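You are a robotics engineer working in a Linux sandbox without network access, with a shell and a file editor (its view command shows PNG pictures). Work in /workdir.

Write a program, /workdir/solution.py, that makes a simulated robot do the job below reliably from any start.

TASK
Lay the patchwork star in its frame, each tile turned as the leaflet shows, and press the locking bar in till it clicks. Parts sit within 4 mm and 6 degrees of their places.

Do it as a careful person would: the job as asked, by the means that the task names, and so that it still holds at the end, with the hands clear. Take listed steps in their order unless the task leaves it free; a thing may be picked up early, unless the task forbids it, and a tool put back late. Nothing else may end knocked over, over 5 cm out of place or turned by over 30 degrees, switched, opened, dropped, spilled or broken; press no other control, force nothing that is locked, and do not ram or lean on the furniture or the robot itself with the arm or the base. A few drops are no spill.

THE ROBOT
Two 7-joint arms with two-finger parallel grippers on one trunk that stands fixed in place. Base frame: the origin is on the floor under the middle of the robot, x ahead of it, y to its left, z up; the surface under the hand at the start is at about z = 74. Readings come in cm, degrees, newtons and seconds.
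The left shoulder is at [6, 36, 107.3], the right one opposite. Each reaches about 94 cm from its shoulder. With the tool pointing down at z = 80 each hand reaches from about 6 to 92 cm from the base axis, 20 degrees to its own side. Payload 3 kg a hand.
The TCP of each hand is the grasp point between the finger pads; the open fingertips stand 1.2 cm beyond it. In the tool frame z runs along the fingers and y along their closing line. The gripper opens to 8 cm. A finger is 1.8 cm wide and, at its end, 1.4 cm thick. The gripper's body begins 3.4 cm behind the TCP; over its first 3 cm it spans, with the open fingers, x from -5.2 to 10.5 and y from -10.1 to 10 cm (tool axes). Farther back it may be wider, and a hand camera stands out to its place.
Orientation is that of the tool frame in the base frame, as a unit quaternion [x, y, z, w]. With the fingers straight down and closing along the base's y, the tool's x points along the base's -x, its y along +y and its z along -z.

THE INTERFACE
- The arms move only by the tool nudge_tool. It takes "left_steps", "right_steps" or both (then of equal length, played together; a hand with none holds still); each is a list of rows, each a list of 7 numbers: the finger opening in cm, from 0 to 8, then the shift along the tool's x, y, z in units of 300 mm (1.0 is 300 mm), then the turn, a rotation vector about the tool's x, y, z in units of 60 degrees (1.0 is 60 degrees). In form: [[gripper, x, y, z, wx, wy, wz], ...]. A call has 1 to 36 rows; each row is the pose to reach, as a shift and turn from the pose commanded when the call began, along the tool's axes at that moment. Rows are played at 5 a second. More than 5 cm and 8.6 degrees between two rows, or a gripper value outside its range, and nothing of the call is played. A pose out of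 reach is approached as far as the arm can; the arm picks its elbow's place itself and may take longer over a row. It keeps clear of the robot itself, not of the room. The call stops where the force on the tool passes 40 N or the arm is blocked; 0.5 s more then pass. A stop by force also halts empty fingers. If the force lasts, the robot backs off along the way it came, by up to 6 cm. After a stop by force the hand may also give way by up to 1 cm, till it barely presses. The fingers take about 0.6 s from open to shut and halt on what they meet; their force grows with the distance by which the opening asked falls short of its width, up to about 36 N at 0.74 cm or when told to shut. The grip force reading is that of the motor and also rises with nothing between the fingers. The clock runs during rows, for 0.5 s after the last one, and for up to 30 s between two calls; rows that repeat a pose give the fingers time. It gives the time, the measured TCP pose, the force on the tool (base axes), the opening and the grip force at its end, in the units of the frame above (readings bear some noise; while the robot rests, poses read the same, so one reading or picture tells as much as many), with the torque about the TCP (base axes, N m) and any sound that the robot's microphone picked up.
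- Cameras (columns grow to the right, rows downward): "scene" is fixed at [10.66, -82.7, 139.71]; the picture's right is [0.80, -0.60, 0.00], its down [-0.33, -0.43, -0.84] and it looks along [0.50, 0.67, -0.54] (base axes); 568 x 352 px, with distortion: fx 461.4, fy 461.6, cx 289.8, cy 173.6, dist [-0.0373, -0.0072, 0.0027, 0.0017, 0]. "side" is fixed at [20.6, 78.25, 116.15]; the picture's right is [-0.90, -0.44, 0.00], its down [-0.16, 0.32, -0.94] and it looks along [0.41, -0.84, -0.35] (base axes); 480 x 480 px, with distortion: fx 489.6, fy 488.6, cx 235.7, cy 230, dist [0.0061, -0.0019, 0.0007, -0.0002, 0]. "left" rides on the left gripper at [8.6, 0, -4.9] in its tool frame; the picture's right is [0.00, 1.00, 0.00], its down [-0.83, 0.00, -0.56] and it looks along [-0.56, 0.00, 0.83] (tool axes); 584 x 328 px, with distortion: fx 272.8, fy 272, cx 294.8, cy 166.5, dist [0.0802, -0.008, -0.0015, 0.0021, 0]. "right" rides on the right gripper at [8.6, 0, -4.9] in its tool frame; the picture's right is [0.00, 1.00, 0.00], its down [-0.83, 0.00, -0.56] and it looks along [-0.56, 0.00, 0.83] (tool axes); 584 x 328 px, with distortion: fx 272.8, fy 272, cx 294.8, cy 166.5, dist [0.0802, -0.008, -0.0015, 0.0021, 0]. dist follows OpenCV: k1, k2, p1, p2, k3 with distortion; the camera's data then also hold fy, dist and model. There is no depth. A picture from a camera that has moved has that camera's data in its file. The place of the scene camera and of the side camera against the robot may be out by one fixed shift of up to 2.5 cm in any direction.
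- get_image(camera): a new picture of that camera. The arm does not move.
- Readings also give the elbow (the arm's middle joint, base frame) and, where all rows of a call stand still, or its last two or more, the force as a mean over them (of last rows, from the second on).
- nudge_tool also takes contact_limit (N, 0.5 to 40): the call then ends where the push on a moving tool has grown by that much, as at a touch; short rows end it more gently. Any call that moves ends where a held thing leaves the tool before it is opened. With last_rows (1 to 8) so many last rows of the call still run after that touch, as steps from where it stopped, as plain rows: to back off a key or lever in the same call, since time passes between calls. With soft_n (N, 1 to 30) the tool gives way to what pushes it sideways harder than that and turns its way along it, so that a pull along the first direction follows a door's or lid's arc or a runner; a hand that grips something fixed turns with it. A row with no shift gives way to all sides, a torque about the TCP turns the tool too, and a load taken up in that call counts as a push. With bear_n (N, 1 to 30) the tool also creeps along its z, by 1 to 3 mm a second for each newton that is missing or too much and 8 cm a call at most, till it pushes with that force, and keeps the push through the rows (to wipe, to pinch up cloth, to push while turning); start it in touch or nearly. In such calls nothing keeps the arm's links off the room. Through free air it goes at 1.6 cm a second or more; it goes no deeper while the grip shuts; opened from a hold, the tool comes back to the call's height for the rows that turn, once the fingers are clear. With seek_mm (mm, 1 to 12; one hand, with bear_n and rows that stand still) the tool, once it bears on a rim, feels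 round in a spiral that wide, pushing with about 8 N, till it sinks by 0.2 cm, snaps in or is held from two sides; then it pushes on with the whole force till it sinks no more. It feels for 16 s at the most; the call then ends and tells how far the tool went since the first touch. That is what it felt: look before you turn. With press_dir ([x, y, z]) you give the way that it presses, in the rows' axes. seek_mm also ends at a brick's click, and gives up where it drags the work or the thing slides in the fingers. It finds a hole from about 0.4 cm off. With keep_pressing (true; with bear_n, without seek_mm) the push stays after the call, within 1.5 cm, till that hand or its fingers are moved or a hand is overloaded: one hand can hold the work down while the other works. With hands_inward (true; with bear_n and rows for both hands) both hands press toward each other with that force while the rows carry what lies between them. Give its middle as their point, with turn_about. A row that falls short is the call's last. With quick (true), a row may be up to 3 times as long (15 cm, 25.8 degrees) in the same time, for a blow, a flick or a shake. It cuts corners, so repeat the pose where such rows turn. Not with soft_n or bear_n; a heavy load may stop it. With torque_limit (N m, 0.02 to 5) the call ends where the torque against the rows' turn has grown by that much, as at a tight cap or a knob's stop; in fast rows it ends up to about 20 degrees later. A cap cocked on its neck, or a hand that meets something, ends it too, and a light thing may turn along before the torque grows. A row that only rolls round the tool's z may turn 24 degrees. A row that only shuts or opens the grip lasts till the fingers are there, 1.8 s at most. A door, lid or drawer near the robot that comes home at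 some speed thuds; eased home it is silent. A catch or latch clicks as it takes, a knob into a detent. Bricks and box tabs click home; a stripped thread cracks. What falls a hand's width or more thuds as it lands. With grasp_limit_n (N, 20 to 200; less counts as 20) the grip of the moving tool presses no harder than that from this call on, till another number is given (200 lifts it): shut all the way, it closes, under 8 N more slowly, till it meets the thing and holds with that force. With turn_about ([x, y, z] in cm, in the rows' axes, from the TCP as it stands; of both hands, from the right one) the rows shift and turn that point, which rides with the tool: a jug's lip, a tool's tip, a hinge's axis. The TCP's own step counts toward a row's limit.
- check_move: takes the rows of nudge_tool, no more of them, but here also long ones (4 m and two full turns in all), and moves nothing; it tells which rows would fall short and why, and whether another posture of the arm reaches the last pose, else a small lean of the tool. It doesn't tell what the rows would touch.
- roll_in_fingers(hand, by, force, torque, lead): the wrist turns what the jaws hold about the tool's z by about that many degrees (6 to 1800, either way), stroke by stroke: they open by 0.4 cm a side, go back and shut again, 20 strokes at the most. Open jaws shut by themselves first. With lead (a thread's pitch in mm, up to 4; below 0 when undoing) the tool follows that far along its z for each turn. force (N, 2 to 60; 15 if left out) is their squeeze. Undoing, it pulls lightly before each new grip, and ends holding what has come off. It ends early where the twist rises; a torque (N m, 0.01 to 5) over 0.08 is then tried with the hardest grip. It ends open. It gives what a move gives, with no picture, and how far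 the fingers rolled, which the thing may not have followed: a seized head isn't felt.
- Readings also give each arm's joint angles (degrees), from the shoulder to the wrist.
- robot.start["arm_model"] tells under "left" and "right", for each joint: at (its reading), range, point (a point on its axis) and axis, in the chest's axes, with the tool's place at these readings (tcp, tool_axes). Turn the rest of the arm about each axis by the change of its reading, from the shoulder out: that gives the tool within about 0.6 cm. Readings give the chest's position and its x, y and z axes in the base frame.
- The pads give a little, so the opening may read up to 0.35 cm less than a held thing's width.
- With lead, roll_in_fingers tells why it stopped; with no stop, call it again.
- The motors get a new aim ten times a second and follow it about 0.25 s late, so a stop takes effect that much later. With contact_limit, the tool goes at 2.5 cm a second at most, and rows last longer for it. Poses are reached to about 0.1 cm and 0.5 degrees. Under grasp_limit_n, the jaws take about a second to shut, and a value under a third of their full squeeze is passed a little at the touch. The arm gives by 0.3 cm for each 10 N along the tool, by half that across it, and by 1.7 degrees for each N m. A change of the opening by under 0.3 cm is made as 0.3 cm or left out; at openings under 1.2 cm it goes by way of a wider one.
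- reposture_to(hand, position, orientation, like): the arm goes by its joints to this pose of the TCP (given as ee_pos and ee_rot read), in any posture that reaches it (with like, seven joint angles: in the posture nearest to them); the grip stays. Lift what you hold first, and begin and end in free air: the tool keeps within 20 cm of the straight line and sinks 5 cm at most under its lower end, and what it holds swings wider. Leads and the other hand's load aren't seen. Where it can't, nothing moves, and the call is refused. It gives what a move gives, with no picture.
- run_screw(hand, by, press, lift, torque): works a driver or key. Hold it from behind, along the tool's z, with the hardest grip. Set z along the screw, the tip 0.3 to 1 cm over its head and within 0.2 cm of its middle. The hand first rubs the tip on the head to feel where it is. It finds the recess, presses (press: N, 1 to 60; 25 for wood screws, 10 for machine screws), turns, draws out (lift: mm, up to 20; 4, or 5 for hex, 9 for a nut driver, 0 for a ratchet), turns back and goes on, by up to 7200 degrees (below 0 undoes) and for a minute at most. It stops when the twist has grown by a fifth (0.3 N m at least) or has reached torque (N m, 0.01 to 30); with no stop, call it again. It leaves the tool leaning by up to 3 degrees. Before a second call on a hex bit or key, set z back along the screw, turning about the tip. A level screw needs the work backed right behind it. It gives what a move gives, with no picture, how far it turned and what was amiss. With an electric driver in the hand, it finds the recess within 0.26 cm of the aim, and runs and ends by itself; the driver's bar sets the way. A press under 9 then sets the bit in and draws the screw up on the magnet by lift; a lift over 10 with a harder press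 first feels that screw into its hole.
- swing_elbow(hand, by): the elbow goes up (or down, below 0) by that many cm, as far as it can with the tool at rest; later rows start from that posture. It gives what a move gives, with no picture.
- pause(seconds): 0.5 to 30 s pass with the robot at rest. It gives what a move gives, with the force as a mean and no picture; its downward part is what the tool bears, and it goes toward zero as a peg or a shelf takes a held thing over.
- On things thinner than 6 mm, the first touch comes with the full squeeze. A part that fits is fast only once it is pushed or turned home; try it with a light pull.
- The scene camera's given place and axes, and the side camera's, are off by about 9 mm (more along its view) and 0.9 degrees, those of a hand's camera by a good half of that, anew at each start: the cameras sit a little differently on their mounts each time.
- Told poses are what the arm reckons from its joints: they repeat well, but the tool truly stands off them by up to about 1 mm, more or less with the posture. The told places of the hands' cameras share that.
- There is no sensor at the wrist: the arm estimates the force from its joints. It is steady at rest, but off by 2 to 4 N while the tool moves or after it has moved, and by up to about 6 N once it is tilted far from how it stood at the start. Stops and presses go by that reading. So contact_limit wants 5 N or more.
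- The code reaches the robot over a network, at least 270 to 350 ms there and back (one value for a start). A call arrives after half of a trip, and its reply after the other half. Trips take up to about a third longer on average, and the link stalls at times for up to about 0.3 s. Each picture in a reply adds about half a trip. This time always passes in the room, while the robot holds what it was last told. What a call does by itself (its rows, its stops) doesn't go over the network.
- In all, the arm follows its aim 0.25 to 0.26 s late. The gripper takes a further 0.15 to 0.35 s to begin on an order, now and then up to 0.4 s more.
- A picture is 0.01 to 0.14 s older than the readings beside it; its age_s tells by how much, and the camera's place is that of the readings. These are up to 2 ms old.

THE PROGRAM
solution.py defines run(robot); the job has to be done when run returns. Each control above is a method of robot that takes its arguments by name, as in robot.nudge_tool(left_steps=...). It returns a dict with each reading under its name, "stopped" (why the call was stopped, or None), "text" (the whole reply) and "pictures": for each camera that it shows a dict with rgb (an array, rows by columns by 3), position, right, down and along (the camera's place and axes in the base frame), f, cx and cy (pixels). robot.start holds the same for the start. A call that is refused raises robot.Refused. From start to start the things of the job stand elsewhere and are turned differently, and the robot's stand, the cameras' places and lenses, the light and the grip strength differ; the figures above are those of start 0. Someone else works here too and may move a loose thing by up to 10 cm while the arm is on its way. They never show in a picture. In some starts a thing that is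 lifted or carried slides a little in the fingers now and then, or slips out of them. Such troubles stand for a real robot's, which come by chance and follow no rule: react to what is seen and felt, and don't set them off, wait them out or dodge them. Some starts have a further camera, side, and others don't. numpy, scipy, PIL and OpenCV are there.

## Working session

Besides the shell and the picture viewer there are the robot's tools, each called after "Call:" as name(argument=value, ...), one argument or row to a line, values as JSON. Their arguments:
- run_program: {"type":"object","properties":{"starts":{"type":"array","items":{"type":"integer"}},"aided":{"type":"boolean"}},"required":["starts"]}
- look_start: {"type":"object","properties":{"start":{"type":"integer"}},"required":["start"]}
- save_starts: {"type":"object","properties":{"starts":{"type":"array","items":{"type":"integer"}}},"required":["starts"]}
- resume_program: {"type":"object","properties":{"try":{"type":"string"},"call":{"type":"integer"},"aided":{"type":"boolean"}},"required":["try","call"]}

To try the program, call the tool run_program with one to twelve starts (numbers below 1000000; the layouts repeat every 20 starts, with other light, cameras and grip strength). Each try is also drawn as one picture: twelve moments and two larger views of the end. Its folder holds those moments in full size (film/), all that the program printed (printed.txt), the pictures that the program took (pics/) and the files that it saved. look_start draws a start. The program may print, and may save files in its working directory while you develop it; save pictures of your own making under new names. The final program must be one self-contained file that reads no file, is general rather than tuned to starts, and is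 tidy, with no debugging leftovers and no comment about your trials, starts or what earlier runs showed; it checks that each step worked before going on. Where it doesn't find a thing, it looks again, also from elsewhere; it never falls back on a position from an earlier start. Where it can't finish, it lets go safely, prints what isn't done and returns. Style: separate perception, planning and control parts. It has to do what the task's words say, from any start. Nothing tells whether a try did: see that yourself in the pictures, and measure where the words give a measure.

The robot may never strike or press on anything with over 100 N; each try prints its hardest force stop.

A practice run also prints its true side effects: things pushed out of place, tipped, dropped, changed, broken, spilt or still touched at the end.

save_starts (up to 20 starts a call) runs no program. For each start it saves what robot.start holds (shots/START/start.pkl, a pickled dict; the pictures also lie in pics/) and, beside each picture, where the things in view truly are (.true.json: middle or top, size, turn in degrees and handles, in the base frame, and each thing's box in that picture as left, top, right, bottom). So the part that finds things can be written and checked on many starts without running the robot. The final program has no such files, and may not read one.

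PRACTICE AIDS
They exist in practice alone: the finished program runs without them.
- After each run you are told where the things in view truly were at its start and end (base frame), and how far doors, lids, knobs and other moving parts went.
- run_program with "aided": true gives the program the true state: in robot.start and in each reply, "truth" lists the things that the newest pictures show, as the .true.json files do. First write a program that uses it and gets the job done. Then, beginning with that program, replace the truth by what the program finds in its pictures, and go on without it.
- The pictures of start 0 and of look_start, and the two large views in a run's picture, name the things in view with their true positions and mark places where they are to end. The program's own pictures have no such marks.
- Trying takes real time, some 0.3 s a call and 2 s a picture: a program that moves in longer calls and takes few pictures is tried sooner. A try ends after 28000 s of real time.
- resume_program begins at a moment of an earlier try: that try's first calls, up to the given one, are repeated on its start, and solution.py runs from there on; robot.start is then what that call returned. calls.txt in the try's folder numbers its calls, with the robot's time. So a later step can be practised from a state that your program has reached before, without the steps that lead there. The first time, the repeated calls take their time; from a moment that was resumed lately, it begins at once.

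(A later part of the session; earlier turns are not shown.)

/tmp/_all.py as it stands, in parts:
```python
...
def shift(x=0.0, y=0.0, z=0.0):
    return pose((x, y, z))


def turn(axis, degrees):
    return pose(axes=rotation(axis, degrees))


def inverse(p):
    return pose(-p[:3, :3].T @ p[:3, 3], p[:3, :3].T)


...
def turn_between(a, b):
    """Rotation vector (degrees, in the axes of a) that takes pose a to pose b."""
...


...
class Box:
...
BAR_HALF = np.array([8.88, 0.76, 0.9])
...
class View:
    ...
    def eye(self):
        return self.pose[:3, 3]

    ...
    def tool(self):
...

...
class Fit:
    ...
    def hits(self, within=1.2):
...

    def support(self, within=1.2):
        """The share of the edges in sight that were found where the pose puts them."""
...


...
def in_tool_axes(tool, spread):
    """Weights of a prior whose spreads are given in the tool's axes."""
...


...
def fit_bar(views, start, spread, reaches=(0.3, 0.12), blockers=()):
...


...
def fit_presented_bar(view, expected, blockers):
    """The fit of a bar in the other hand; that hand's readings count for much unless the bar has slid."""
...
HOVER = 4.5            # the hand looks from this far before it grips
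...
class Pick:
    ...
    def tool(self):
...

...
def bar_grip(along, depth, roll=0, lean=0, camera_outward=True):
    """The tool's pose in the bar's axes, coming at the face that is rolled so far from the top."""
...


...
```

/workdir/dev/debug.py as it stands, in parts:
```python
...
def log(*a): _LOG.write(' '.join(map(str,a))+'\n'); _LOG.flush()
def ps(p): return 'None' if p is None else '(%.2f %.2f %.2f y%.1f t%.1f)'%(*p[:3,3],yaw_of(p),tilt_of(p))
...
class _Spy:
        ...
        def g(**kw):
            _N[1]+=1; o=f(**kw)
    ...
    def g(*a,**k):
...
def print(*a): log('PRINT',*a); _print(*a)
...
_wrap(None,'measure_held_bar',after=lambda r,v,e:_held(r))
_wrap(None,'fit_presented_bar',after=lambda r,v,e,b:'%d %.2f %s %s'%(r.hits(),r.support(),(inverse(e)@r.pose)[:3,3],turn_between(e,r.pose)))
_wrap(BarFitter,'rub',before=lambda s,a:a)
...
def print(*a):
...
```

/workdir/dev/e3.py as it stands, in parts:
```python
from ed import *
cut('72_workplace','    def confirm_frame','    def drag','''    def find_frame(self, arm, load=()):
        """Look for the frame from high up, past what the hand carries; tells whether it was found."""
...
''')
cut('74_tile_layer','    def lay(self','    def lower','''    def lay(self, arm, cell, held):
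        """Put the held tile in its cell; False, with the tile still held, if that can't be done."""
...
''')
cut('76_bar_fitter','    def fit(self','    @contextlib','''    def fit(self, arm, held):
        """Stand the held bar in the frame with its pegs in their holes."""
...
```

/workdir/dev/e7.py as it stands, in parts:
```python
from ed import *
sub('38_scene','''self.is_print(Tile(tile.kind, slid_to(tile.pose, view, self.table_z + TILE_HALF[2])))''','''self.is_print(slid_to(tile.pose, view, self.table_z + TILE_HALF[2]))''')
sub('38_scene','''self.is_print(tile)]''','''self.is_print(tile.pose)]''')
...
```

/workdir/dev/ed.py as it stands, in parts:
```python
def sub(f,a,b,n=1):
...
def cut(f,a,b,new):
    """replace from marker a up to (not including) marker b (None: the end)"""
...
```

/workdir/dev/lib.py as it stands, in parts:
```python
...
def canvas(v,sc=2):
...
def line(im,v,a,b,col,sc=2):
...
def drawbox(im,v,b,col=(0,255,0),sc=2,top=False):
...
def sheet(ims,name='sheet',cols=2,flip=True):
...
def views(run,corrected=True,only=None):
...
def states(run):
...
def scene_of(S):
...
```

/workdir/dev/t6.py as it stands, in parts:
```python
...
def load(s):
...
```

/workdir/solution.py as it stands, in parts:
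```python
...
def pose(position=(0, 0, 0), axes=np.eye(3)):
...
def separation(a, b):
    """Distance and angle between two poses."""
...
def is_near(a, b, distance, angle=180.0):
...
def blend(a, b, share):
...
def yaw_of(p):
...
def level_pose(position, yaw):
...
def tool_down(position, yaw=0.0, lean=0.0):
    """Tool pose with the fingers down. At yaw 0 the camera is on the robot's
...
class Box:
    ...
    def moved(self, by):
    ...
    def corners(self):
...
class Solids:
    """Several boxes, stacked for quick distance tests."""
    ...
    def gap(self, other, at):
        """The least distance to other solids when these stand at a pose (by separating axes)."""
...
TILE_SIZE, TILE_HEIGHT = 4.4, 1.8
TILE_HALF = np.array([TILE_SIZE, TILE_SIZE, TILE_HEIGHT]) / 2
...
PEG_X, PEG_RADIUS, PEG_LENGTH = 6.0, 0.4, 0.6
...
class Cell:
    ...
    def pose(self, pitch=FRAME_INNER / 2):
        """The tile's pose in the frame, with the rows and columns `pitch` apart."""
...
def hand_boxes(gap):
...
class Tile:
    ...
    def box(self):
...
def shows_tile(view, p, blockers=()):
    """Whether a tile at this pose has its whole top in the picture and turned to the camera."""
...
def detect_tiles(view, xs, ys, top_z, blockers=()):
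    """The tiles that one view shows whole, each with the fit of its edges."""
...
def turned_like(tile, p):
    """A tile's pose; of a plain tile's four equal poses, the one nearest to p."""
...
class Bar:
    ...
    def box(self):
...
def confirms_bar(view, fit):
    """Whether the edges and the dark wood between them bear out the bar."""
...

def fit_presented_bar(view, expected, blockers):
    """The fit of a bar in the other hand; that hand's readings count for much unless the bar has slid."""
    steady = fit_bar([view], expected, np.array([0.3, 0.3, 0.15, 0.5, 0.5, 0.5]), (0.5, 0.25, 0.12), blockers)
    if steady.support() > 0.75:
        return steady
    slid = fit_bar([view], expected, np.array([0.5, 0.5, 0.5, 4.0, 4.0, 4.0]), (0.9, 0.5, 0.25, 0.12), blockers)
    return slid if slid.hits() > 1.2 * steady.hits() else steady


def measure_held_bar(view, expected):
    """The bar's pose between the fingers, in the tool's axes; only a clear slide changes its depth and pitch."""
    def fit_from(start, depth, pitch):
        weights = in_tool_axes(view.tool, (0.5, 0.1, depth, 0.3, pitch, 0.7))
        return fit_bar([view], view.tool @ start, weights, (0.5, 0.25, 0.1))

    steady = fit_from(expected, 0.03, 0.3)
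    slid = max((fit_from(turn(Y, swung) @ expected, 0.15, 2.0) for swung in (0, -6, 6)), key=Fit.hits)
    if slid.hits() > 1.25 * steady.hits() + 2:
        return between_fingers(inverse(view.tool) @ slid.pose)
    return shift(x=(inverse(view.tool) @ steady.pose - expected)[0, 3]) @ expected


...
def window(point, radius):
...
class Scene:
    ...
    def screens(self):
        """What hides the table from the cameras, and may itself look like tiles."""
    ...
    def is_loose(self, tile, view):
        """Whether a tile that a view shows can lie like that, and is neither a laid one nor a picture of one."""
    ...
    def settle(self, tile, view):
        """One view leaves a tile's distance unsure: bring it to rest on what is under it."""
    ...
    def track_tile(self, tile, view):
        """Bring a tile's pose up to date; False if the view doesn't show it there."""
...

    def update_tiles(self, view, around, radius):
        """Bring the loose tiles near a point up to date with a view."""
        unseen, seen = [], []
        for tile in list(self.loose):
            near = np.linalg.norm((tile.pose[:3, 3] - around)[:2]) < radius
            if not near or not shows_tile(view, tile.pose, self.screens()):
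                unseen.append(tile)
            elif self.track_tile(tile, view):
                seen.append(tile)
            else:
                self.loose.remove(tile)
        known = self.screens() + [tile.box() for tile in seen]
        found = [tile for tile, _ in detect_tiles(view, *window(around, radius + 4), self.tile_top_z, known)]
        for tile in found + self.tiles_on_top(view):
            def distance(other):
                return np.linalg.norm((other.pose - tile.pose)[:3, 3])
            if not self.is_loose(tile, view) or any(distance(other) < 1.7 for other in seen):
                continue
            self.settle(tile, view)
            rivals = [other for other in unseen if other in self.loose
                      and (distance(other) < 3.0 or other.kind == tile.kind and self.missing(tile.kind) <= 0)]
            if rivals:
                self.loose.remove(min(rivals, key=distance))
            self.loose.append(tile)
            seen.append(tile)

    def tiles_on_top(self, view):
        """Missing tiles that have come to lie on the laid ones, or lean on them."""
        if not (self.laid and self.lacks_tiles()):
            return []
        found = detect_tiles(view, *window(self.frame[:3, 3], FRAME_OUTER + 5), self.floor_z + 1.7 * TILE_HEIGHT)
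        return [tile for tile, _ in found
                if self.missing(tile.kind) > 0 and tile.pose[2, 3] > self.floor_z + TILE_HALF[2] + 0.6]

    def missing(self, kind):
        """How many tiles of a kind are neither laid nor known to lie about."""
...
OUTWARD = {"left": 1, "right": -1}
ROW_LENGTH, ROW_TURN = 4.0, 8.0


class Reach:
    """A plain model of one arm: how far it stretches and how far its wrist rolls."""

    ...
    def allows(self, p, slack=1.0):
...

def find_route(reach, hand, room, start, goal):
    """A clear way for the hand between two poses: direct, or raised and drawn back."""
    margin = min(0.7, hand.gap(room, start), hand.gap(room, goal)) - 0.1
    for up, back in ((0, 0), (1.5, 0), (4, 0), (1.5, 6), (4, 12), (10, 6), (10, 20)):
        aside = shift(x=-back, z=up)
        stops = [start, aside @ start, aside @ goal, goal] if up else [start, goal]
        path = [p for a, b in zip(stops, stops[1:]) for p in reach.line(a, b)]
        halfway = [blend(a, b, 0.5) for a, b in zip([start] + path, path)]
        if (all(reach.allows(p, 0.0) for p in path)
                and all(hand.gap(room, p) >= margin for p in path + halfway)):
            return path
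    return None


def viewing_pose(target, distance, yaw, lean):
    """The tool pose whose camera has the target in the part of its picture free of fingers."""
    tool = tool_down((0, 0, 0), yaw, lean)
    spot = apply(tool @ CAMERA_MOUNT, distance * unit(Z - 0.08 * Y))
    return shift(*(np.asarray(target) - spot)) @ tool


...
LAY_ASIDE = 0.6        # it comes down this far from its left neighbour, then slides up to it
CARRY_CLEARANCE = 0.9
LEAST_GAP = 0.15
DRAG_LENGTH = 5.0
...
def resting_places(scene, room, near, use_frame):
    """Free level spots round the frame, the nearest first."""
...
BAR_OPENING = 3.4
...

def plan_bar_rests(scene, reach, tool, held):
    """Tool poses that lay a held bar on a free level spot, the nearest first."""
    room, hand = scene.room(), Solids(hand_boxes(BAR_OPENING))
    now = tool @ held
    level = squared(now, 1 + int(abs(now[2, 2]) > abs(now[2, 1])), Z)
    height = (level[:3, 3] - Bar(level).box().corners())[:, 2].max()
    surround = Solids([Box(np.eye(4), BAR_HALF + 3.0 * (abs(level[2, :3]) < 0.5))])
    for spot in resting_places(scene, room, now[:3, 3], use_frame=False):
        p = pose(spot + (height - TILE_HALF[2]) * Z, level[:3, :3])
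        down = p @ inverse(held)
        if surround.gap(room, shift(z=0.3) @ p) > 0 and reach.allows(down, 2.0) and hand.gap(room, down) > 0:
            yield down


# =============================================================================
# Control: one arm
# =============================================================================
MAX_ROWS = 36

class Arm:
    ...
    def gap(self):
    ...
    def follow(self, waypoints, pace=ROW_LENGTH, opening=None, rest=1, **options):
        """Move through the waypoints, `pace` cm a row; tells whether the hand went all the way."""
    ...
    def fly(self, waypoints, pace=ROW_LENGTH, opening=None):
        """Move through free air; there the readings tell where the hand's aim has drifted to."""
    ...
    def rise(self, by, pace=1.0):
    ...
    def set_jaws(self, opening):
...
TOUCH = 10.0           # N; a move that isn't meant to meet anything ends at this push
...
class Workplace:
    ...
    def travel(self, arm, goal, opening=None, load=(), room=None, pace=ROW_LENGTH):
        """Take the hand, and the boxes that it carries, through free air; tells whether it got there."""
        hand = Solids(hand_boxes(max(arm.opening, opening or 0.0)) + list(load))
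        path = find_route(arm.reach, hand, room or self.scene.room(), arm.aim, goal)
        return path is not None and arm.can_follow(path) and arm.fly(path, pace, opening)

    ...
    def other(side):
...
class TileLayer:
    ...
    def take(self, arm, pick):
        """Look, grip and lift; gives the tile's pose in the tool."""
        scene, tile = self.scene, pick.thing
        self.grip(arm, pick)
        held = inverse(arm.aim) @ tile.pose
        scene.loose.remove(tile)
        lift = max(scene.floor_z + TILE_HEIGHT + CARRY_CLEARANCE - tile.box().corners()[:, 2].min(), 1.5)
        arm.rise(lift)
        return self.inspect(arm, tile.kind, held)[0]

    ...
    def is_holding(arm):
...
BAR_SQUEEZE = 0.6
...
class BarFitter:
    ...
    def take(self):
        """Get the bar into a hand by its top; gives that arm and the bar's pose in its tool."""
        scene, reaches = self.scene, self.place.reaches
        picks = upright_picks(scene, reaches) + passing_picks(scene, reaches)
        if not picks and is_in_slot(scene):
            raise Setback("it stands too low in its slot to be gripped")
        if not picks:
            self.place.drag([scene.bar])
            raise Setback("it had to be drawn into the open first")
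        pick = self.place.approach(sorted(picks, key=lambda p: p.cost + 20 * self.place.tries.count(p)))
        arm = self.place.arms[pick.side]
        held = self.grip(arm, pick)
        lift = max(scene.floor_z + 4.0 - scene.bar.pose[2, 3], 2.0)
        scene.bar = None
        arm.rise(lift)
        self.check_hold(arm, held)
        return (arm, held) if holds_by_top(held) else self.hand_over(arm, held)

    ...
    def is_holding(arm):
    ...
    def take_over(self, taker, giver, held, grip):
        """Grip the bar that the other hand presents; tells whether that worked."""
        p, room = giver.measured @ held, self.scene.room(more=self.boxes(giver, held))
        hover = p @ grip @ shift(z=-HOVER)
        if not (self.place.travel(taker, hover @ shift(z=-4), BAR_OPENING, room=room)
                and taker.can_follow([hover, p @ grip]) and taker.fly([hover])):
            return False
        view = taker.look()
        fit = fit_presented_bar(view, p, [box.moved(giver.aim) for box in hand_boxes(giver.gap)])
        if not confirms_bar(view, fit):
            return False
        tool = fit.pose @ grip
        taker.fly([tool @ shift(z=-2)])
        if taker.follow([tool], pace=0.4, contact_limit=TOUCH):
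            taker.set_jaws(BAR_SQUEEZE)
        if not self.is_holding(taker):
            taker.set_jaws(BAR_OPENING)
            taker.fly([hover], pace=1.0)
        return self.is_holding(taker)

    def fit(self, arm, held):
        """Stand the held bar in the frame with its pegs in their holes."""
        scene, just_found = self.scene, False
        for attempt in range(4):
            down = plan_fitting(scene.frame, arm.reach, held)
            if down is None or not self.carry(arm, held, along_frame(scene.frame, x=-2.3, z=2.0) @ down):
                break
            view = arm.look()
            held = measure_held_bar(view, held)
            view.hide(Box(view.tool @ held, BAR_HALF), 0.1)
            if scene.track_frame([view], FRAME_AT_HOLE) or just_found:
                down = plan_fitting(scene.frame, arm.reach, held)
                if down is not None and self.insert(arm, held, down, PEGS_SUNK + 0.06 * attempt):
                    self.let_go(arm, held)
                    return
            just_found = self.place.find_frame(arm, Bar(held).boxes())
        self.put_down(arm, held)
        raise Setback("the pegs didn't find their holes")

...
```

```bash
cd /workdir; cat > dev/t53.py <<'E'
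exec(open('/workdir/dev/lib.py').read())
import re
for run in sorted(glob.glob('/workdir/runs/02[23]_*')):
    L=open(run+'/log.txt').read().split('\n')
    idx=[(int(L[i-1].split()[2]),l,[x for x in L[:i] if x.startswith('approach')][-1],[x for x in L[i:] if x.startswith('fit STATE')][0]) for i,l in enumerate(L) if l.startswith('fit_presented')]
    if not idx: continue
    cams,V=views(run,only=[i[0] for i in idx])
    for i,l,ap,fs in idx:
        v=V[i]; g=np.array(re.findall(r'-?\d+\.?\d*',ap.split('grip')[1]),float); al=float(fs.split('[')[1].split()[0])
        p=v.tool@shift(z=HOVER)@inverse(bar_grip(-al,0.4))
        side=abs(g[1])>abs(g[2])
        # giver axes: y closing
        G=p@(turn(X,90) if side else np.eye(4))
        out=[]
        for sp in ((0.3,0.03,0.3,0.2,1.5,0.2),(0.5,0.05,0.5,0.3,4.0,0.3)):
            f=fit_bar([v],p,in_tool_axes(G,sp),(0.9,0.5,0.25,0.12),[Box(p@shift(x=np.sign(al)*7.75),np.array([1.3,3,3]))])
            out.append('%d %.2f %s %s'%(f.hits(),f.support(),(inverse(p)@f.pose)[:3,3],turn_between(p,f.pose)))
        print(run[-11:],i,'side' if side else 'top ',l[21:],'|',' | '.join(out))
E
python3 dev/t53.py
```

```text
022_start31 98 side 30 0.97 [-0.   -0.04  0.12] [ 0.06 -0.82  0.22] | 29 0.97 [-0.03 -0.03  0.04] [ 0.04 -0.38  0.2 ] | 29 0.97 [-0.02 -0.03  0.07] [ 0.09 -0.57  0.18]
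022_start33 91 side 18 0.90 [0.05 0.1  0.06] [ 0.01 -0.32 -0.24] | 16 0.89 [0.08 0.06 0.02] [-0.    0.01 -0.43] | 16 0.89 [0.08 0.07 0.04] [-0.    0.04 -0.42]
022_start33 110 top  30 1.00 [-0.06  0.02  0.12] [ 0.58  0.23 -0.3 ] | 30 1.00 [-0.02 -0.09  0.13] [-0.08 -0.11 -0.52] | 29 0.97 [-0.03 -0.09  0.09] [-0.23 -0.22 -0.49]
022_start34 98 side 30 0.97 [-0.05  0.   -0.02] [0.24 0.24 0.21] | 29 0.97 [-0.07  0.1  -0.01] [0.04 0.12 0.17] | 29 0.97 [-0.07  0.1  -0.02] [0.09 0.18 0.18]
022_start35 102 side 29 0.97 [ 0.08 -0.16  0.11] [ 0.22 -0.03 -0.15] | 29 0.97 [ 0.09 -0.14  0.03] [ 0.07 -0.07  0.02] | 29 0.97 [ 0.09 -0.14  0.05] [ 0.15 -0.07  0.02]
022_start36 97 side 28 0.90 [-0.05  0.16  0.13] [ 0.53  1.23 -0.63] | 27 0.90 [ 0.08  0.15 -0.01] [ 0.11  0.39 -0.69] | 27 0.90 [ 0.08  0.15 -0.  ] [ 0.24  0.72 -0.71]
022_start37 107 side 30 0.97 [-0.02 -0.01  0.08] [ 0.29  1.2  -0.32] | 29 0.97 [-0.03 -0.02 -0.02] [ 0.05  0.55 -0.42] | 30 1.00 [-0.05 -0.02 -0.04] [ 0.08  0.94 -0.41]
022_start38 95 side 27 0.87 [ 0.17 -0.    0.2 ] [ 0.04  0.9  -0.17] | 30 1.00 [ 0.18 -0.03  0.02] [0.04 0.34 0.08] | 30 1.00 [ 0.18 -0.03  0.05] [0.09 0.56 0.09]
022_start59 100 top  32 0.89 [ 0.11  0.01 -0.09] [-0.05 -0.33  0.19] | 16 0.89 [-0.14 -0.09  0.25] [0.07 1.65 0.22] | 16 0.89 [-0.16 -0.1   0.36] [0.07 2.86 0.33]
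023_start33 91 side 18 0.90 [-0.03  0.05 -0.13] [ 0.02  0.85 -0.7 ] | 15 0.83 [ 0.03  0.01 -0.02] [ 0.01  0.13 -0.56] | 13 0.72 [ 0.02  0.   -0.06] [ 0.02  0.35 -0.61]
023_start35 104 side 21 0.78 [ 0.05 -0.03  0.18] [-0.03  0.92 -0.01] | 20 0.67 [-0.14  0.02  0.05] [ 0.1  -0.08 -0.1 ] | 21 0.81 [0.03 0.02 0.03] [-0.05  0.43 -0.24]
023_start60 92 side 24 0.77 [-0.14 -0.16  0.61] [ 1.1  -1.2  -0.53] | 8 0.27 [ 1.21 -0.12  0.04] [-0.   -0.11 -0.28] | 13 0.43 [ 1.06 -0.08  0.11] [ 0.15 -0.19 -0.33]
023_start60 93 side 25 0.76 [-0.19 -0.18  0.34] [ 1.24 -1.72 -0.52] | 14 0.47 [ 1.16 -0.08  0.04] [ 0.01 -0.13 -0.42] | 15 0.50 [ 1.14 -0.07  0.1 ] [ 0.16 -0.36 -0.38]
023_start60 94 side 20 0.61 [ 0.03 -0.29  0.58] [ 4.89 -3.12 -3.17] | 9 0.30 [ 0.64 -0.34  0.04] [-0.07  0.03 -4.8 ] | 7 0.23 [ 1.07 -0.36  0.17] [-0.07 -0.2  -3.91]
023_start60 95 side 14 0.82 [ 0.47 -0.49  0.51] [-0.05 -0.75 -3.2 ] | 12 0.43 [-1.03 -0.3   0.04] [-0.   -0.14 -2.59] | 17 0.61 [-1.08 -0.25  0.19] [-0.03 -0.67 -2.86]
023_start60 96 side 16 0.94 [ 0.59 -0.36  0.64] [-0.02 -0.85 -3.31] | 15 0.50 [ 0.09 -0.2   0.06] [-0.07 -0.08 -3.65] | 17 0.57 [ 0.1  -0.19  0.19] [-0.17 -0.25 -3.69]
023_start60 97 side 16 0.73 [ 0.13 -0.38  0.35] [ 0.06 -0.81 -3.13] | 15 0.50 [-0.06 -0.2   0.04] [-0.02 -0.15 -3.18] | 16 0.53 [ 0.57 -0.23  0.1 ] [-0.1  -0.19 -3.11]
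023_start60 98 side 18 1.00 [-0.12 -0.42  0.9 ] [-0.26  0.69 -5.44] | 10 0.33 [ 0.52 -0.4   0.05] [-0.13 -0.09 -4.6 ] | 10 0.33 [ 0.4  -0.41  0.14] [-0.29 -0.27 -4.44]
023_start60 99 side 13 0.39 [-0.12 -0.21  2.29] [ -6.13 -14.43  -2.06] | 9 0.30 [ 0.03 -0.14  0.01] [-0.    0.05  2.26] | 10 0.33 [ 0.06 -0.14  0.03] [-0.02  0.16  2.25]
023_start60 104 side 29 0.91 [-0.16  0.24  0.05] [ 0.32 -0.32  0.3 ] | 26 0.87 [-0.1   0.11 -0.  ] [ 0.06 -0.07  0.29] | 27 0.90 [-0.09  0.11 -0.01] [ 0.13 -0.22  0.28]
023_start61 87 side 29 0.94 [ 0.01 -0.1  -0.07] [ 0.04 -0.14 -1.06] | 26 0.87 [ 0.13 -0.09 -0.03] [ 0.03  0.1  -1.06] | 27 0.90 [ 0.12 -0.08 -0.06] [ 0.07  0.17 -1.06]
023_start66 99 side 28 0.90 [-0.11 -0.08  0.07] [0.09 0.66 0.05] | 29 0.97 [0.13 0.01 0.03] [-0.02 -0.3   0.1 ] | 28 0.93 [0.14 0.01 0.05] [-0.02 -0.48  0.11]
023_start67 111 side 29 0.97 [ 0.01 -0.14  0.21] [-0.1  -1.46  1.93] | 28 0.93 [-0.06  0.14  0.01] [-0.    0.48  1.98] | 28 0.93 [-0.07  0.13  0.04] [-0.01  0.91  2.04]
```

```bash
cd /workdir; cat > dev/t54.py <<'E'
exec(open('/workdir/dev/lib.py').read())
run='/workdir/runs/023_start60'
cams,V=views(run,only=[91,92,93,104]); ims=[]
for i in (92,93,104):
    v=V[i]; p=v.tool@shift(z=HOVER)@inverse(bar_grip(3.0,0.4))
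    im=canvas(v,3); 
    drawbox(im,v,Box(p,BAR_HALF),(0,255,0),3)
    f=fit_presented_bar(v,p,[]); drawbox(im,v,Box(f.pose,BAR_HALF),(0,0,255),3); print((inverse(p)@f.pose)[:3,3],f.support())
    ims.append(im[:,560:1160])
sheet(ims,cols=3)
E
python3 dev/t54.py
```

```text
[ 0.6  -0.08  0.6 ] 0.5333333333333333
[ 0.8  -0.04  0.29] 0.6666666666666666
[-0.1   0.12 -0.08] 0.9166666666666666
```

View /workdir/view/sheet.png

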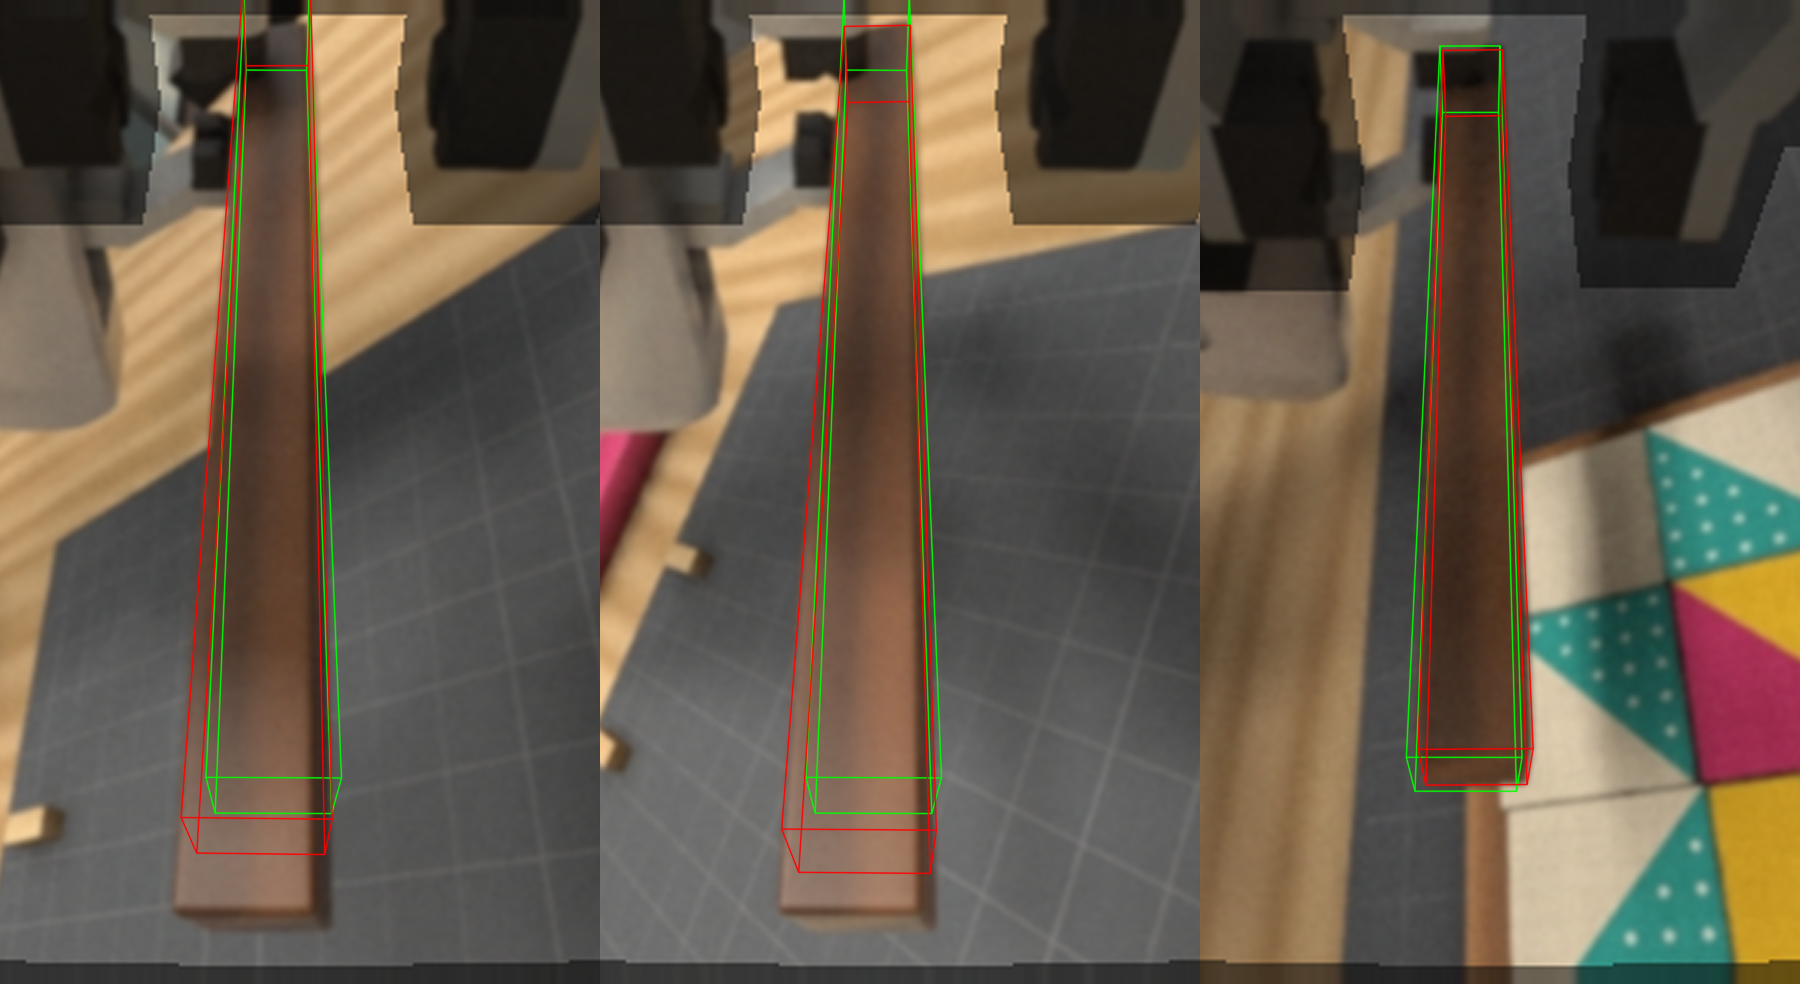

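```bash
cd /workdir; cat > dev/t53.py <<'E'
exec(open('/workdir/dev/lib.py').read())
import re
for run in sorted(glob.glob('/workdir/runs/02[23]_*')):
    L=open(run+'/log.txt').read().split('\n')
    idx=[(int(L[i-1].split()[2]),l,[x for x in L[:i] if x.startswith('approach')][-1],[x for x in L[i:] if x.startswith('fit STATE')][0]) for i,l in enumerate(L) if l.startswith('fit_presented')]
    if not idx: continue
    cams,V=views(run,only=[i[0] for i in idx])
    for i,l,ap,fs in idx:
        v=V[i]; g=np.array(re.findall(r'-?\d+\.?\d*',ap.split('grip')[1]),float); al=float(fs.split('[')[1].split()[0])
        if run.endswith('60') and i<100: al=-1.5
        p=v.tool@shift(z=HOVER)@inverse(bar_grip(-al,0.4))
        side=abs(g[1])>abs(g[2])
        G=p@(turn(X,90) if side else np.eye(4))
        out=[]
        for roll in (0,-10,10):
            f=fit_bar([v],p@turn(X,roll),in_tool_axes(G,(0.4,0.05,0.3,2.0,3.0,0.3)),(0.9,0.5,0.25,0.12),[Box(p@shift(x=np.sign(al)*7.75),np.array([1.3,3,3]))])
            out.append('%d %.2f %s %s'%(f.hits(),f.support(),(inverse(p)@f.pose)[:3,3],turn_between(p,f.pose).round(0)))
        print(run[-4:],i,'side' if side else 'top ',l[21:48],'|',' | '.join(out))
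E
python3 dev/t53.py
```

```text
rt31 98 side 30 0.97 [-0.   -0.04  0.12] | 29 0.97 [-0.02 -0.02  0.07] [ 0. -1.  0.] | 29 0.97 [-0.02 -0.03  0.07] [-0. -1.  0.] | 29 0.97 [-0.02 -0.01  0.07] [ 1. -1.  0.]
rt33 91 side 18 0.90 [0.05 0.1  0.06] [  | 16 0.89 [0.08 0.06 0.04] [-0.  0. -0.] | 17 0.94 [ 0.08 -0.05  0.08] [-7.  0. -0.] | 17 0.94 [0.08 0.17 0.02] [ 9. -0. -0.]
rt33 110 top  30 1.00 [-0.06  0.02  0.12] | 29 0.97 [-0.03 -0.1   0.08] [-1. -0. -0.] | 30 1.00 [-0.03 -0.11  0.08] [-1. -0. -0.] | 30 1.00 [-0.02 -0.08  0.09] [ 0. -0. -1.]
rt34 98 side 30 0.97 [-0.05  0.   -0.02] | 29 0.97 [-0.07  0.12 -0.02] [1. 0. 0.] | 28 0.93 [-0.07  0.09 -0.02] [-1.  0.  0.] | 28 0.93 [-0.07  0.14 -0.01] [2. 0. 0.]
rt35 102 side 29 0.97 [ 0.08 -0.16  0.11] | 29 0.97 [ 0.09 -0.14  0.04] [ 1. -0.  0.] | 29 0.97 [ 0.09 -0.15  0.05] [-0. -0.  0.] | 29 0.97 [ 0.09 -0.12  0.05] [ 1. -0. -0.]
rt36 97 side 28 0.90 [-0.05  0.16  0.13] | 27 0.90 [0.07 0.17 0.  ] [ 1.  1. -1.] | 27 0.90 [ 0.07  0.15 -0.  ] [ 0.  1. -1.] | 27 0.90 [0.08 0.17 0.  ] [ 2.  1. -1.]
rt37 107 side 30 0.97 [-0.02 -0.01  0.08] | 28 0.93 [-0.04 -0.01 -0.03] [ 1.  1. -0.] | 29 0.97 [-0.04 -0.03 -0.03] [-0.  1. -0.] | 28 0.93 [-0.03  0.01 -0.02] [ 2.  1. -1.]
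rt38 95 side 27 0.87 [ 0.17 -0.    0.2 ] | 30 1.00 [ 0.18 -0.03  0.05] [0. 1. 0.] | 22 0.73 [-0.13 -0.1   0.1 ] [-4. -0.  0.] | 30 1.00 [ 0.19 -0.01  0.06] [ 1.  1. -0.]
rt59 100 top  32 0.89 [ 0.11  0.01 -0.09] | 16 0.89 [-0.16 -0.07  0.31] [2. 3. 0.] | 16 0.89 [-0.15 -0.17  0.38] [-5.  3.  0.] | 16 0.89 [-0.15  0.03  0.41] [9. 3. 0.]
rt33 91 side 18 0.90 [-0.03  0.05 -0.13] | 14 0.78 [ 0.02  0.02 -0.07] [ 2.  0. -1.] | 15 0.83 [ 0.02 -0.12  0.01] [-9.  0. -1.] | 16 0.73 [ 0.02  0.17 -0.03] [13.  0. -1.]
rt35 104 side 21 0.78 [ 0.05 -0.03  0.18] | 21 0.81 [0.04 0.01 0.03] [-0.  0. -0.] | 14 0.64 [ 0.06 -0.1   0.06] [-8. -0. -0.] | 21 0.81 [0.04 0.03 0.02] [ 1.  0. -0.]
rt60 92 side 24 0.77 [-0.14 -0.16  0.61] | 22 0.73 [-0.14 -0.08  0.16] [ 3. -1. -0.] | 14 0.47 [-0.13 -0.25  0.18] [-9. -1. -0.] | 14 0.78 [-0.2  -0.01 -0.03] [13.  0. -1.]
rt60 93 side 25 0.76 [-0.19 -0.18  0.34] | 20 0.77 [-0.19 -0.    0.12] [ 4. -0. -0.] | 19 0.73 [-0.2  -0.16  0.07] [-5.  0. -1.] | 22 0.73 [-0.24  0.04  0.1 ] [ 8.  1. -1.]
rt60 94 side 20 0.61 [ 0.03 -0.29  0.58] | 11 0.61 [-0.17 -0.4   0.12] [-1.  0. -5.] | 9 0.50 [-0.17 -0.47  0.12] [-8.  0. -4.] | 3 0.17 [ 0.   -0.03  0.04] [8. 0. 0.]
rt60 95 side 14 0.82 [ 0.47 -0.49  0.51] | 16 0.62 [-0.19 -0.38  0.14] [-0.  0. -3.] | 7 0.39 [-0.02 -0.51  0.14] [-9.  0. -3.] | 16 0.73 [-0.18 -0.35  0.02] [ 4. -0. -4.]
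rt60 96 side 16 0.94 [ 0.59 -0.36  0.64] | 14 0.78 [-0.05 -0.28  0.19] [-0. -0. -4.] | 14 0.48 [-0.06 -0.34  0.  ] [-21.   0.  -4.] | 17 0.77 [-0.06 -0.28 -0.09] [ 8. -0. -4.]
rt60 97 side 16 0.73 [ 0.13 -0.38  0.35] | 13 0.72 [-0.12 -0.3   0.11] [-2. -0. -3.] | 16 0.89 [-0.13 -0.4   0.1 ] [-8.  0. -3.] | 14 0.50 [-1.22 -0.24 -0.07] [ 1. -0. -4.]
rt60 98 side 18 1.00 [-0.12 -0.42  0.9 ] | 11 0.61 [ 0.   -0.51  0.14] [-2. -0. -5.] | 4 0.22 [ 0.03 -0.41  0.06] [-8.  0. -2.] | 5 0.23 [ 0.04 -0.34  0.06] [ 7. -0. -4.]
rt60 99 side 13 0.39 [-0.12 -0.21  2.29] | 4 0.22 [ 0.   -0.01  0.01] [0. 0. 1.] | 10 0.36 [-0.5  -0.36 -0.01] [-9. -0.  2.] | 6 0.33 [-0.01  0.13  0.02] [9. 0. 1.]
rt60 104 side 29 0.91 [-0.16  0.24  0.05] | 26 0.87 [-0.1   0.12 -0.02] [ 1. -0.  0.] | 27 0.90 [-0.09  0.11 -0.  ] [-0. -0.  0.] | 27 0.90 [-0.09  0.14  0.  ] [ 2. -0.  0.]
rt61 87 side 29 0.94 [ 0.01 -0.1  -0.07] | 27 0.90 [ 0.12 -0.08 -0.06] [ 1.  0. -1.] | 26 0.87 [ 0.12 -0.1  -0.06] [-1.  0. -1.] | 30 1.00 [ 0.12 -0.07 -0.05] [ 1. -0. -1.]
rt66 99 side 28 0.90 [-0.11 -0.08  0.07] | 28 0.93 [0.14 0.01 0.05] [-0. -0.  0.] | 27 0.90 [ 0.14 -0.    0.05] [-1. -1.  0.] | 27 0.90 [0.14 0.03 0.04] [ 1. -1.  0.]
rt67 111 side 29 0.97 [ 0.01 -0.14  0.21] | 28 0.93 [-0.07  0.14  0.03] [-0.  1.  2.] | 28 0.93 [-0.06  0.12  0.04] [-1.  1.  2.] | 28 0.93 [-0.07  0.15  0.05] [1. 1. 2.]
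```

```bash
cd /workdir; cp solution.py dev/good023.py; cat > /tmp/e.py <<'E'
exec(open('/workdir/dev/ed.py').read())
# routes with more clearance for a load
cut('50_reach','def find_route(','def viewing_pose(','''def find_route(reach, hand, room, start, goal, clearances):
    """A way for the hand between two poses, direct or raised and drawn back, with the first clearance it can."""
    at_ends = min(hand.gap(room, start), hand.gap(room, goal))
    for clearance, (up, back) in itertools.product(clearances, DETOURS):
        aside = shift(x=-back, z=up)
        stops = [start, aside @ start, aside @ goal, goal] if up else [start, goal]
        path = [p for a, b in zip(stops, stops[1:]) for p in reach.line(a, b)]
        halfway = [blend(a, b, 0.5) for a, b in zip([start] + path, path)]
        if (all(reach.allows(p, 0.0) for p in path)
                and all(hand.gap(room, p) >= min(clearance, at_ends) - 0.1 for p in path + halfway)):
            return path
    return None


def lift_for(scene, thing):
    """How far a gripped thing has to rise to pass over the laid tiles."""
    return max(scene.floor_z + TILE_HEIGHT + CARRY_CLEARANCE - thing.box().corners()[:, 2].min(), 2.0)


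''')
sub('50_reach','ROW_LENGTH, ROW_TURN = 4.0, 8.0\n','''ROW_LENGTH, ROW_TURN = 4.0, 8.0
CLEARANCE = 0.7
CARRY_CLEARANCE = 2.0  # leaves room for a load to slide down in the fingers
DETOURS = ((0, 0), (1.5, 0), (4, 0), (1.5, 6), (4, 12), (10, 6), (10, 20))   # how far up, how far back
''')
sub('52_tiles_plan','CARRY_CLEARANCE = 0.9\n','')
sub('72_workplace','''        path = find_route(arm.reach, hand, room or self.scene.room(), arm.aim, goal)
''','''        clearances = (CARRY_CLEARANCE, CLEARANCE) if load else (CLEARANCE,)
        path = find_route(arm.reach, hand, room or self.scene.room(), arm.aim, goal, clearances)
''')
sub('74_tile_layer','''        lift = max(scene.floor_z + TILE_HEIGHT + CARRY_CLEARANCE - tile.box().corners()[:, 2].min(), 1.5)
        arm.rise(lift)
''','''        arm.rise(lift_for(scene, tile))
''')
sub('76_bar_fitter','''        lift = max(scene.floor_z + 4.0 - scene.bar.pose[2, 3], 2.0)
        scene.bar = None
        arm.rise(lift)
''','''        arm.rise(lift_for(scene, scene.bar))
        scene.bar = None
''')
# identity of re-seen tiles
cut('38_scene','    def update_tiles(','    def tiles_on_top(','''    def update_tiles(self, view, around, radius):
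        """Bring the loose tiles near a point up to date with a view."""
        due = [tile for tile in self.loose if np.linalg.norm((tile.pose[:3, 3] - around)[:2]) < radius
               and shows_tile(view, tile.pose, self.screens())]
        seen = [tile for tile in due if self.track_tile(tile, view)]
        self.loose = [tile for tile in self.loose if tile in seen or tile not in due]
        known = self.screens() + [tile.box() for tile in seen]
        found = [tile for tile, _ in detect_tiles(view, *window(around, radius + 4), self.tile_top_z, known)]
        for tile in found + self.tiles_on_top(view):
            if self.is_loose(tile, view) and not any(is_near(other.pose, tile.pose, 1.7) for other in seen):
                self.settle(tile, view)
                seen.append(self.admit(tile, [other for other in self.loose if other not in seen]))

    def admit(self, tile, unseen):
        """Count a newly found tile as loose, as or instead of the unseen one that it most likely is."""
        rivals = [other for other in unseen if is_near(other.pose, tile.pose, 3.0)
                  or other.kind == tile.kind and self.missing(tile.kind) <= 0]
        if rivals:
            rival = min(rivals, key=lambda other: separation(other.pose, tile.pose)[0])
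            if rival.kind == tile.kind and is_near(rival.pose, turned_like(tile, rival.pose), 1.0, 15.0):
                rival.pose = turned_like(tile, rival.pose)
                return rival
            self.loose.remove(rival)
        self.loose.append(tile)
        return tile

''')
# presented bar
cut('36_bar','def fit_presented_bar(','def measure_held_bar(','''def fit_presented_bar(view, expected, holder, gap):
    """The fit of a bar in the other hand, where it can slide along the fingers' pads but not across them."""
    hand = [box.moved(holder) for box in hand_boxes(gap)]
    steady = fit_bar([view], expected, in_tool_axes(holder, (0.3, 0.05, 0.15, 1.0, 1.0, 0.3)), (0.5, 0.25, 0.12), hand)
    if steady.support() > 0.75:
        return steady
    slid = fit_bar([view], expected, in_tool_axes(holder, (0.5, 0.05, 0.5, 2.0, 4.0, 0.3)), (0.9, 0.5, 0.25, 0.12), hand)
    return slid if slid.hits() > 1.2 * steady.hits() else steady


''')
cut('76_bar_fitter','        fit = fit_presented_bar(','    def fit(self','''        fit = fit_presented_bar(view, p, giver.measured, giver.gap)
        if not confirms_bar(view, fit):
            return False
        tool = fit.pose @ grip
        taker.fly([tool @ shift(z=-2)])
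        for deeper in (0.0, 0.3):
            if not taker.follow([tool @ shift(z=deeper)], pace=0.4, contact_limit=TOUCH):
                break
            taker.set_jaws(BAR_SQUEEZE)
            if self.is_holding(taker):
                return True
            taker.set_jaws(BAR_OPENING)
        taker.fly([hover], pace=1.0)
        return False

''')
cut('54_bar_plan','def plan_bar_rests(',None,'''def plan_bar_rests(scene, reach, tool, held):
    """Tool poses that lay a held bar along the frame's side on a free level spot, the nearest first."""
    room, hand = scene.room(), Solids(hand_boxes(BAR_OPENING))
    now = tool @ held
    attitudes = [level_pose((0, 0, 0), yaw_of(scene.frame) + yaw) @ turn(X, roll)
                 for yaw in (0, 180) for roll in (0, 90, 180, 270)]
    from_above = [p for p in attitudes if (p @ inverse(held))[2, 2] < -0.7]
    from_above.sort(key=lambda p: separation(p, now)[1])
    for spot, level in itertools.product(resting_places(scene, room, now[:3, 3], use_frame=False), from_above):
        height = abs(level[2, :3]) @ BAR_HALF + PEG_LENGTH * (level[2, 2] > 0.5)
        p = shift(*(spot + (height - TILE_HALF[2]) * Z)) @ level
        surround = Solids([Box(p, BAR_HALF + 3.0 * (abs(level[2, :3]) < 0.5))])
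        down = p @ inverse(held)
        if surround.gap(room, shift(z=0.3)) > 0 and reach.allows(down, 2.0) and hand.gap(room, down) > 0:
            yield down


''')
E
python3 /tmp/e.py; sed -i 's/lambda r,v,e,b:/lambda r,v,e,*b:/' dev/debug.py; awk 'length>120{print FILENAME": "FNR": "length}' dev/src/*.py
cat > dev/t55.py <<'E'
exec(open('/workdir/dev/lib.py').read())
start=pickle.load(open('/workdir/shots/0/start.pkl','rb'))
R={s:Reach(start,s) for s in OUTWARD}
for run in ('023_start60','023_start61','023_start62','023_start63','023_start64'):
    S=[s for n,w,s in states('/workdir/runs/'+run) if w=='lock'][0]; sc=scene_of(S); sc.bar=None
    for side in OUTWARD:
        for g in (bar_grip(-7.75,1.2,90,0),bar_grip(7.75,1.2,270,-14),bar_grip(7.75,1.2,180,30,False),bar_grip(1.5,0.4)):
            tool=tool_down((54,18*OUTWARD[side],84.5),0,0)@turn(X,60); t=time.time()
            D=list(itertools.islice(plan_bar_rests(sc,R[side],tool,inverse(g)),6))
            print(run,side,len(D),[ps(d@inverse(g)) for d in D[:1]],'%.1f'%(time.time()-t),ps(sc.frame))
E
python3 dev/t55.py
```

```text
dev/src/36_bar.py: 122: 121
023_start60 left 6 ['(61.95 16.60 75.75 y0.0 t90.0)'] 0.3 (67.45 -8.90 75.79 y0.0 t0.0)
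023_start60 left 6 ['(61.95 15.10 75.75 y-180.0 t90.0)'] 0.3 (67.45 -8.90 75.79 y0.0 t0.0)
023_start60 left 6 ['(55.95 13.60 75.89 y90.0 t180.0)'] 0.3 (67.45 -8.90 75.79 y0.0 t0.0)
023_start60 left 6 ['(55.95 16.60 76.49 y-180.0 t0.0)'] 0.3 (67.45 -8.90 75.79 y0.0 t0.0)
023_start60 right 6 ['(61.95 -23.90 75.75 y0.0 t90.0)'] 0.3 (67.45 -8.90 75.79 y0.0 t0.0)
023_start60 right 6 ['(61.95 -23.90 75.75 y-180.0 t90.0)'] 0.3 (67.45 -8.90 75.79 y0.0 t0.0)
023_start60 right 6 ['(55.95 -23.90 75.89 y90.0 t180.0)'] 0.3 (67.45 -8.90 75.79 y0.0 t0.0)
023_start60 right 6 ['(55.95 -23.90 76.49 y-180.0 t0.0)'] 0.3 (67.45 -8.90 75.79 y0.0 t0.0)
023_start61 left 6 ['(61.30 16.89 75.76 y0.0 t90.0)'] 0.3 (62.32 -4.11 75.80 y0.0 t0.0)
023_start61 left 6 ['(61.30 15.39 75.76 y-180.0 t90.0)'] 0.3 (62.32 -4.11 75.80 y0.0 t0.0)
023_start61 left 6 ['(50.80 13.88 75.90 y-90.0 t180.0)'] 0.2 (62.32 -4.11 75.80 y0.0 t0.0)
023_start61 left 6 ['(55.30 16.88 76.50 y-180.0 t0.0)'] 0.3 (62.32 -4.11 75.80 y0.0 t0.0)
023_start61 right 6 ['(61.33 -19.11 75.76 y0.0 t90.0)'] 0.3 (62.32 -4.11 75.80 y0.0 t0.0)
023_start61 right 6 ['(61.33 -20.61 75.76 y-180.0 t90.0)'] 0.3 (62.32 -4.11 75.80 y0.0 t0.0)
023_start61 right 6 ['(50.83 -22.12 75.90 y-90.0 t180.0)'] 0.3 (62.32 -4.11 75.80 y0.0 t0.0)
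023_start61 right 6 ['(55.33 -19.12 76.50 y-180.0 t0.0)'] 0.3 (62.32 -4.11 75.80 y0.0 t0.0)
023_start62 left 6 ['(62.34 17.11 75.73 y-0.0 t90.0)'] 0.3 (72.33 -3.89 75.77 y-0.0 t0.0)
023_start62 left 6 ['(60.84 15.61 75.73 y180.0 t90.0)'] 0.3 (72.33 -3.89 75.77 y-0.0 t0.0)
023_start62 left 6 ['(60.84 14.11 75.87 y-90.0 t180.0)'] 0.3 (72.33 -3.89 75.77 y-0.0 t0.0)
023_start62 left 6 ['(60.84 17.11 76.47 y180.0 t0.0)'] 0.3 (72.33 -3.89 75.77 y-0.0 t0.0)
023_start62 right 6 ['(62.33 -18.89 75.73 y-0.0 t90.0)'] 0.2 (72.33 -3.89 75.77 y-0.0 t0.0)
023_start62 right 6 ['(60.83 -20.39 75.73 y180.0 t90.0)'] 0.2 (72.33 -3.89 75.77 y-0.0 t0.0)
023_start62 right 6 ['(60.83 -21.89 75.87 y-90.0 t180.0)'] 0.2 (72.33 -3.89 75.77 y-0.0 t0.0)
023_start62 right 6 ['(60.83 -18.89 76.47 y180.0 t0.0)'] 0.2 (72.33 -3.89 75.77 y-0.0 t0.0)
023_start63 left 6 ['(61.31 16.59 75.72 y1.5 t90.0)'] 0.2 (67.20 1.74 75.76 y1.5 t0.0)
023_start63 left 6 ['(61.31 16.59 75.72 y-178.5 t90.0)'] 0.2 (67.20 1.74 75.76 y1.5 t0.0)
023_start63 left 6 ['(56.81 16.47 75.86 y-1.8 t180.0)'] 0.3 (67.20 1.74 75.76 y1.5 t0.0)
023_start63 left 6 ['(56.81 16.47 76.46 y-178.5 t0.0)'] 0.3 (67.20 1.74 75.76 y1.5 t0.0)
023_start63 right 6 ['(62.20 -17.90 75.72 y1.5 t90.0)'] 0.3 (67.20 1.74 75.76 y1.5 t0.0)
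023_start63 right 6 ['(60.78 -20.94 75.72 y-178.5 t90.0)'] 0.3 (67.20 1.74 75.76 y1.5 t0.0)
023_start63 right 6 ['(56.32 -22.55 75.86 y-1.8 t180.0)'] 0.3 (67.20 1.74 75.76 y1.5 t0.0)
023_start63 right 6 ['(56.24 -19.55 76.46 y-178.5 t0.0)'] 0.3 (67.20 1.74 75.76 y1.5 t0.0)
023_start64 left 6 ['(61.24 20.94 75.73 y0.1 t90.0)'] 0.3 (62.26 5.94 75.77 y0.1 t0.0)
023_start64 left 6 ['(61.24 20.94 75.73 y-179.9 t90.0)'] 0.3 (62.26 5.94 75.77 y0.1 t0.0)
023_start64 left 6 ['(50.74 20.92 75.87 y0.0 t180.0)'] 0.3 (62.26 5.94 75.77 y0.1 t0.0)
023_start64 left 6 ['(55.24 20.93 76.47 y-179.9 t0.0)'] 0.3 (62.26 5.94 75.77 y0.1 t0.0)
023_start64 right 6 ['(61.28 -18.06 75.73 y0.1 t90.0)'] 0.3 (62.26 5.94 75.77 y0.1 t0.0)
023_start64 right 6 ['(61.29 -21.06 75.73 y-179.9 t90.0)'] 0.3 (62.26 5.94 75.77 y0.1 t0.0)
023_start64 right 6 ['(50.79 -22.58 75.87 y0.0 t180.0)'] 0.3 (62.26 5.94 75.77 y0.1 t0.0)
023_start64 right 6 ['(55.28 -19.57 76.47 y-179.9 t0.0)'] 0.3 (62.26 5.94 75.77 y0.1 t0.0)
```

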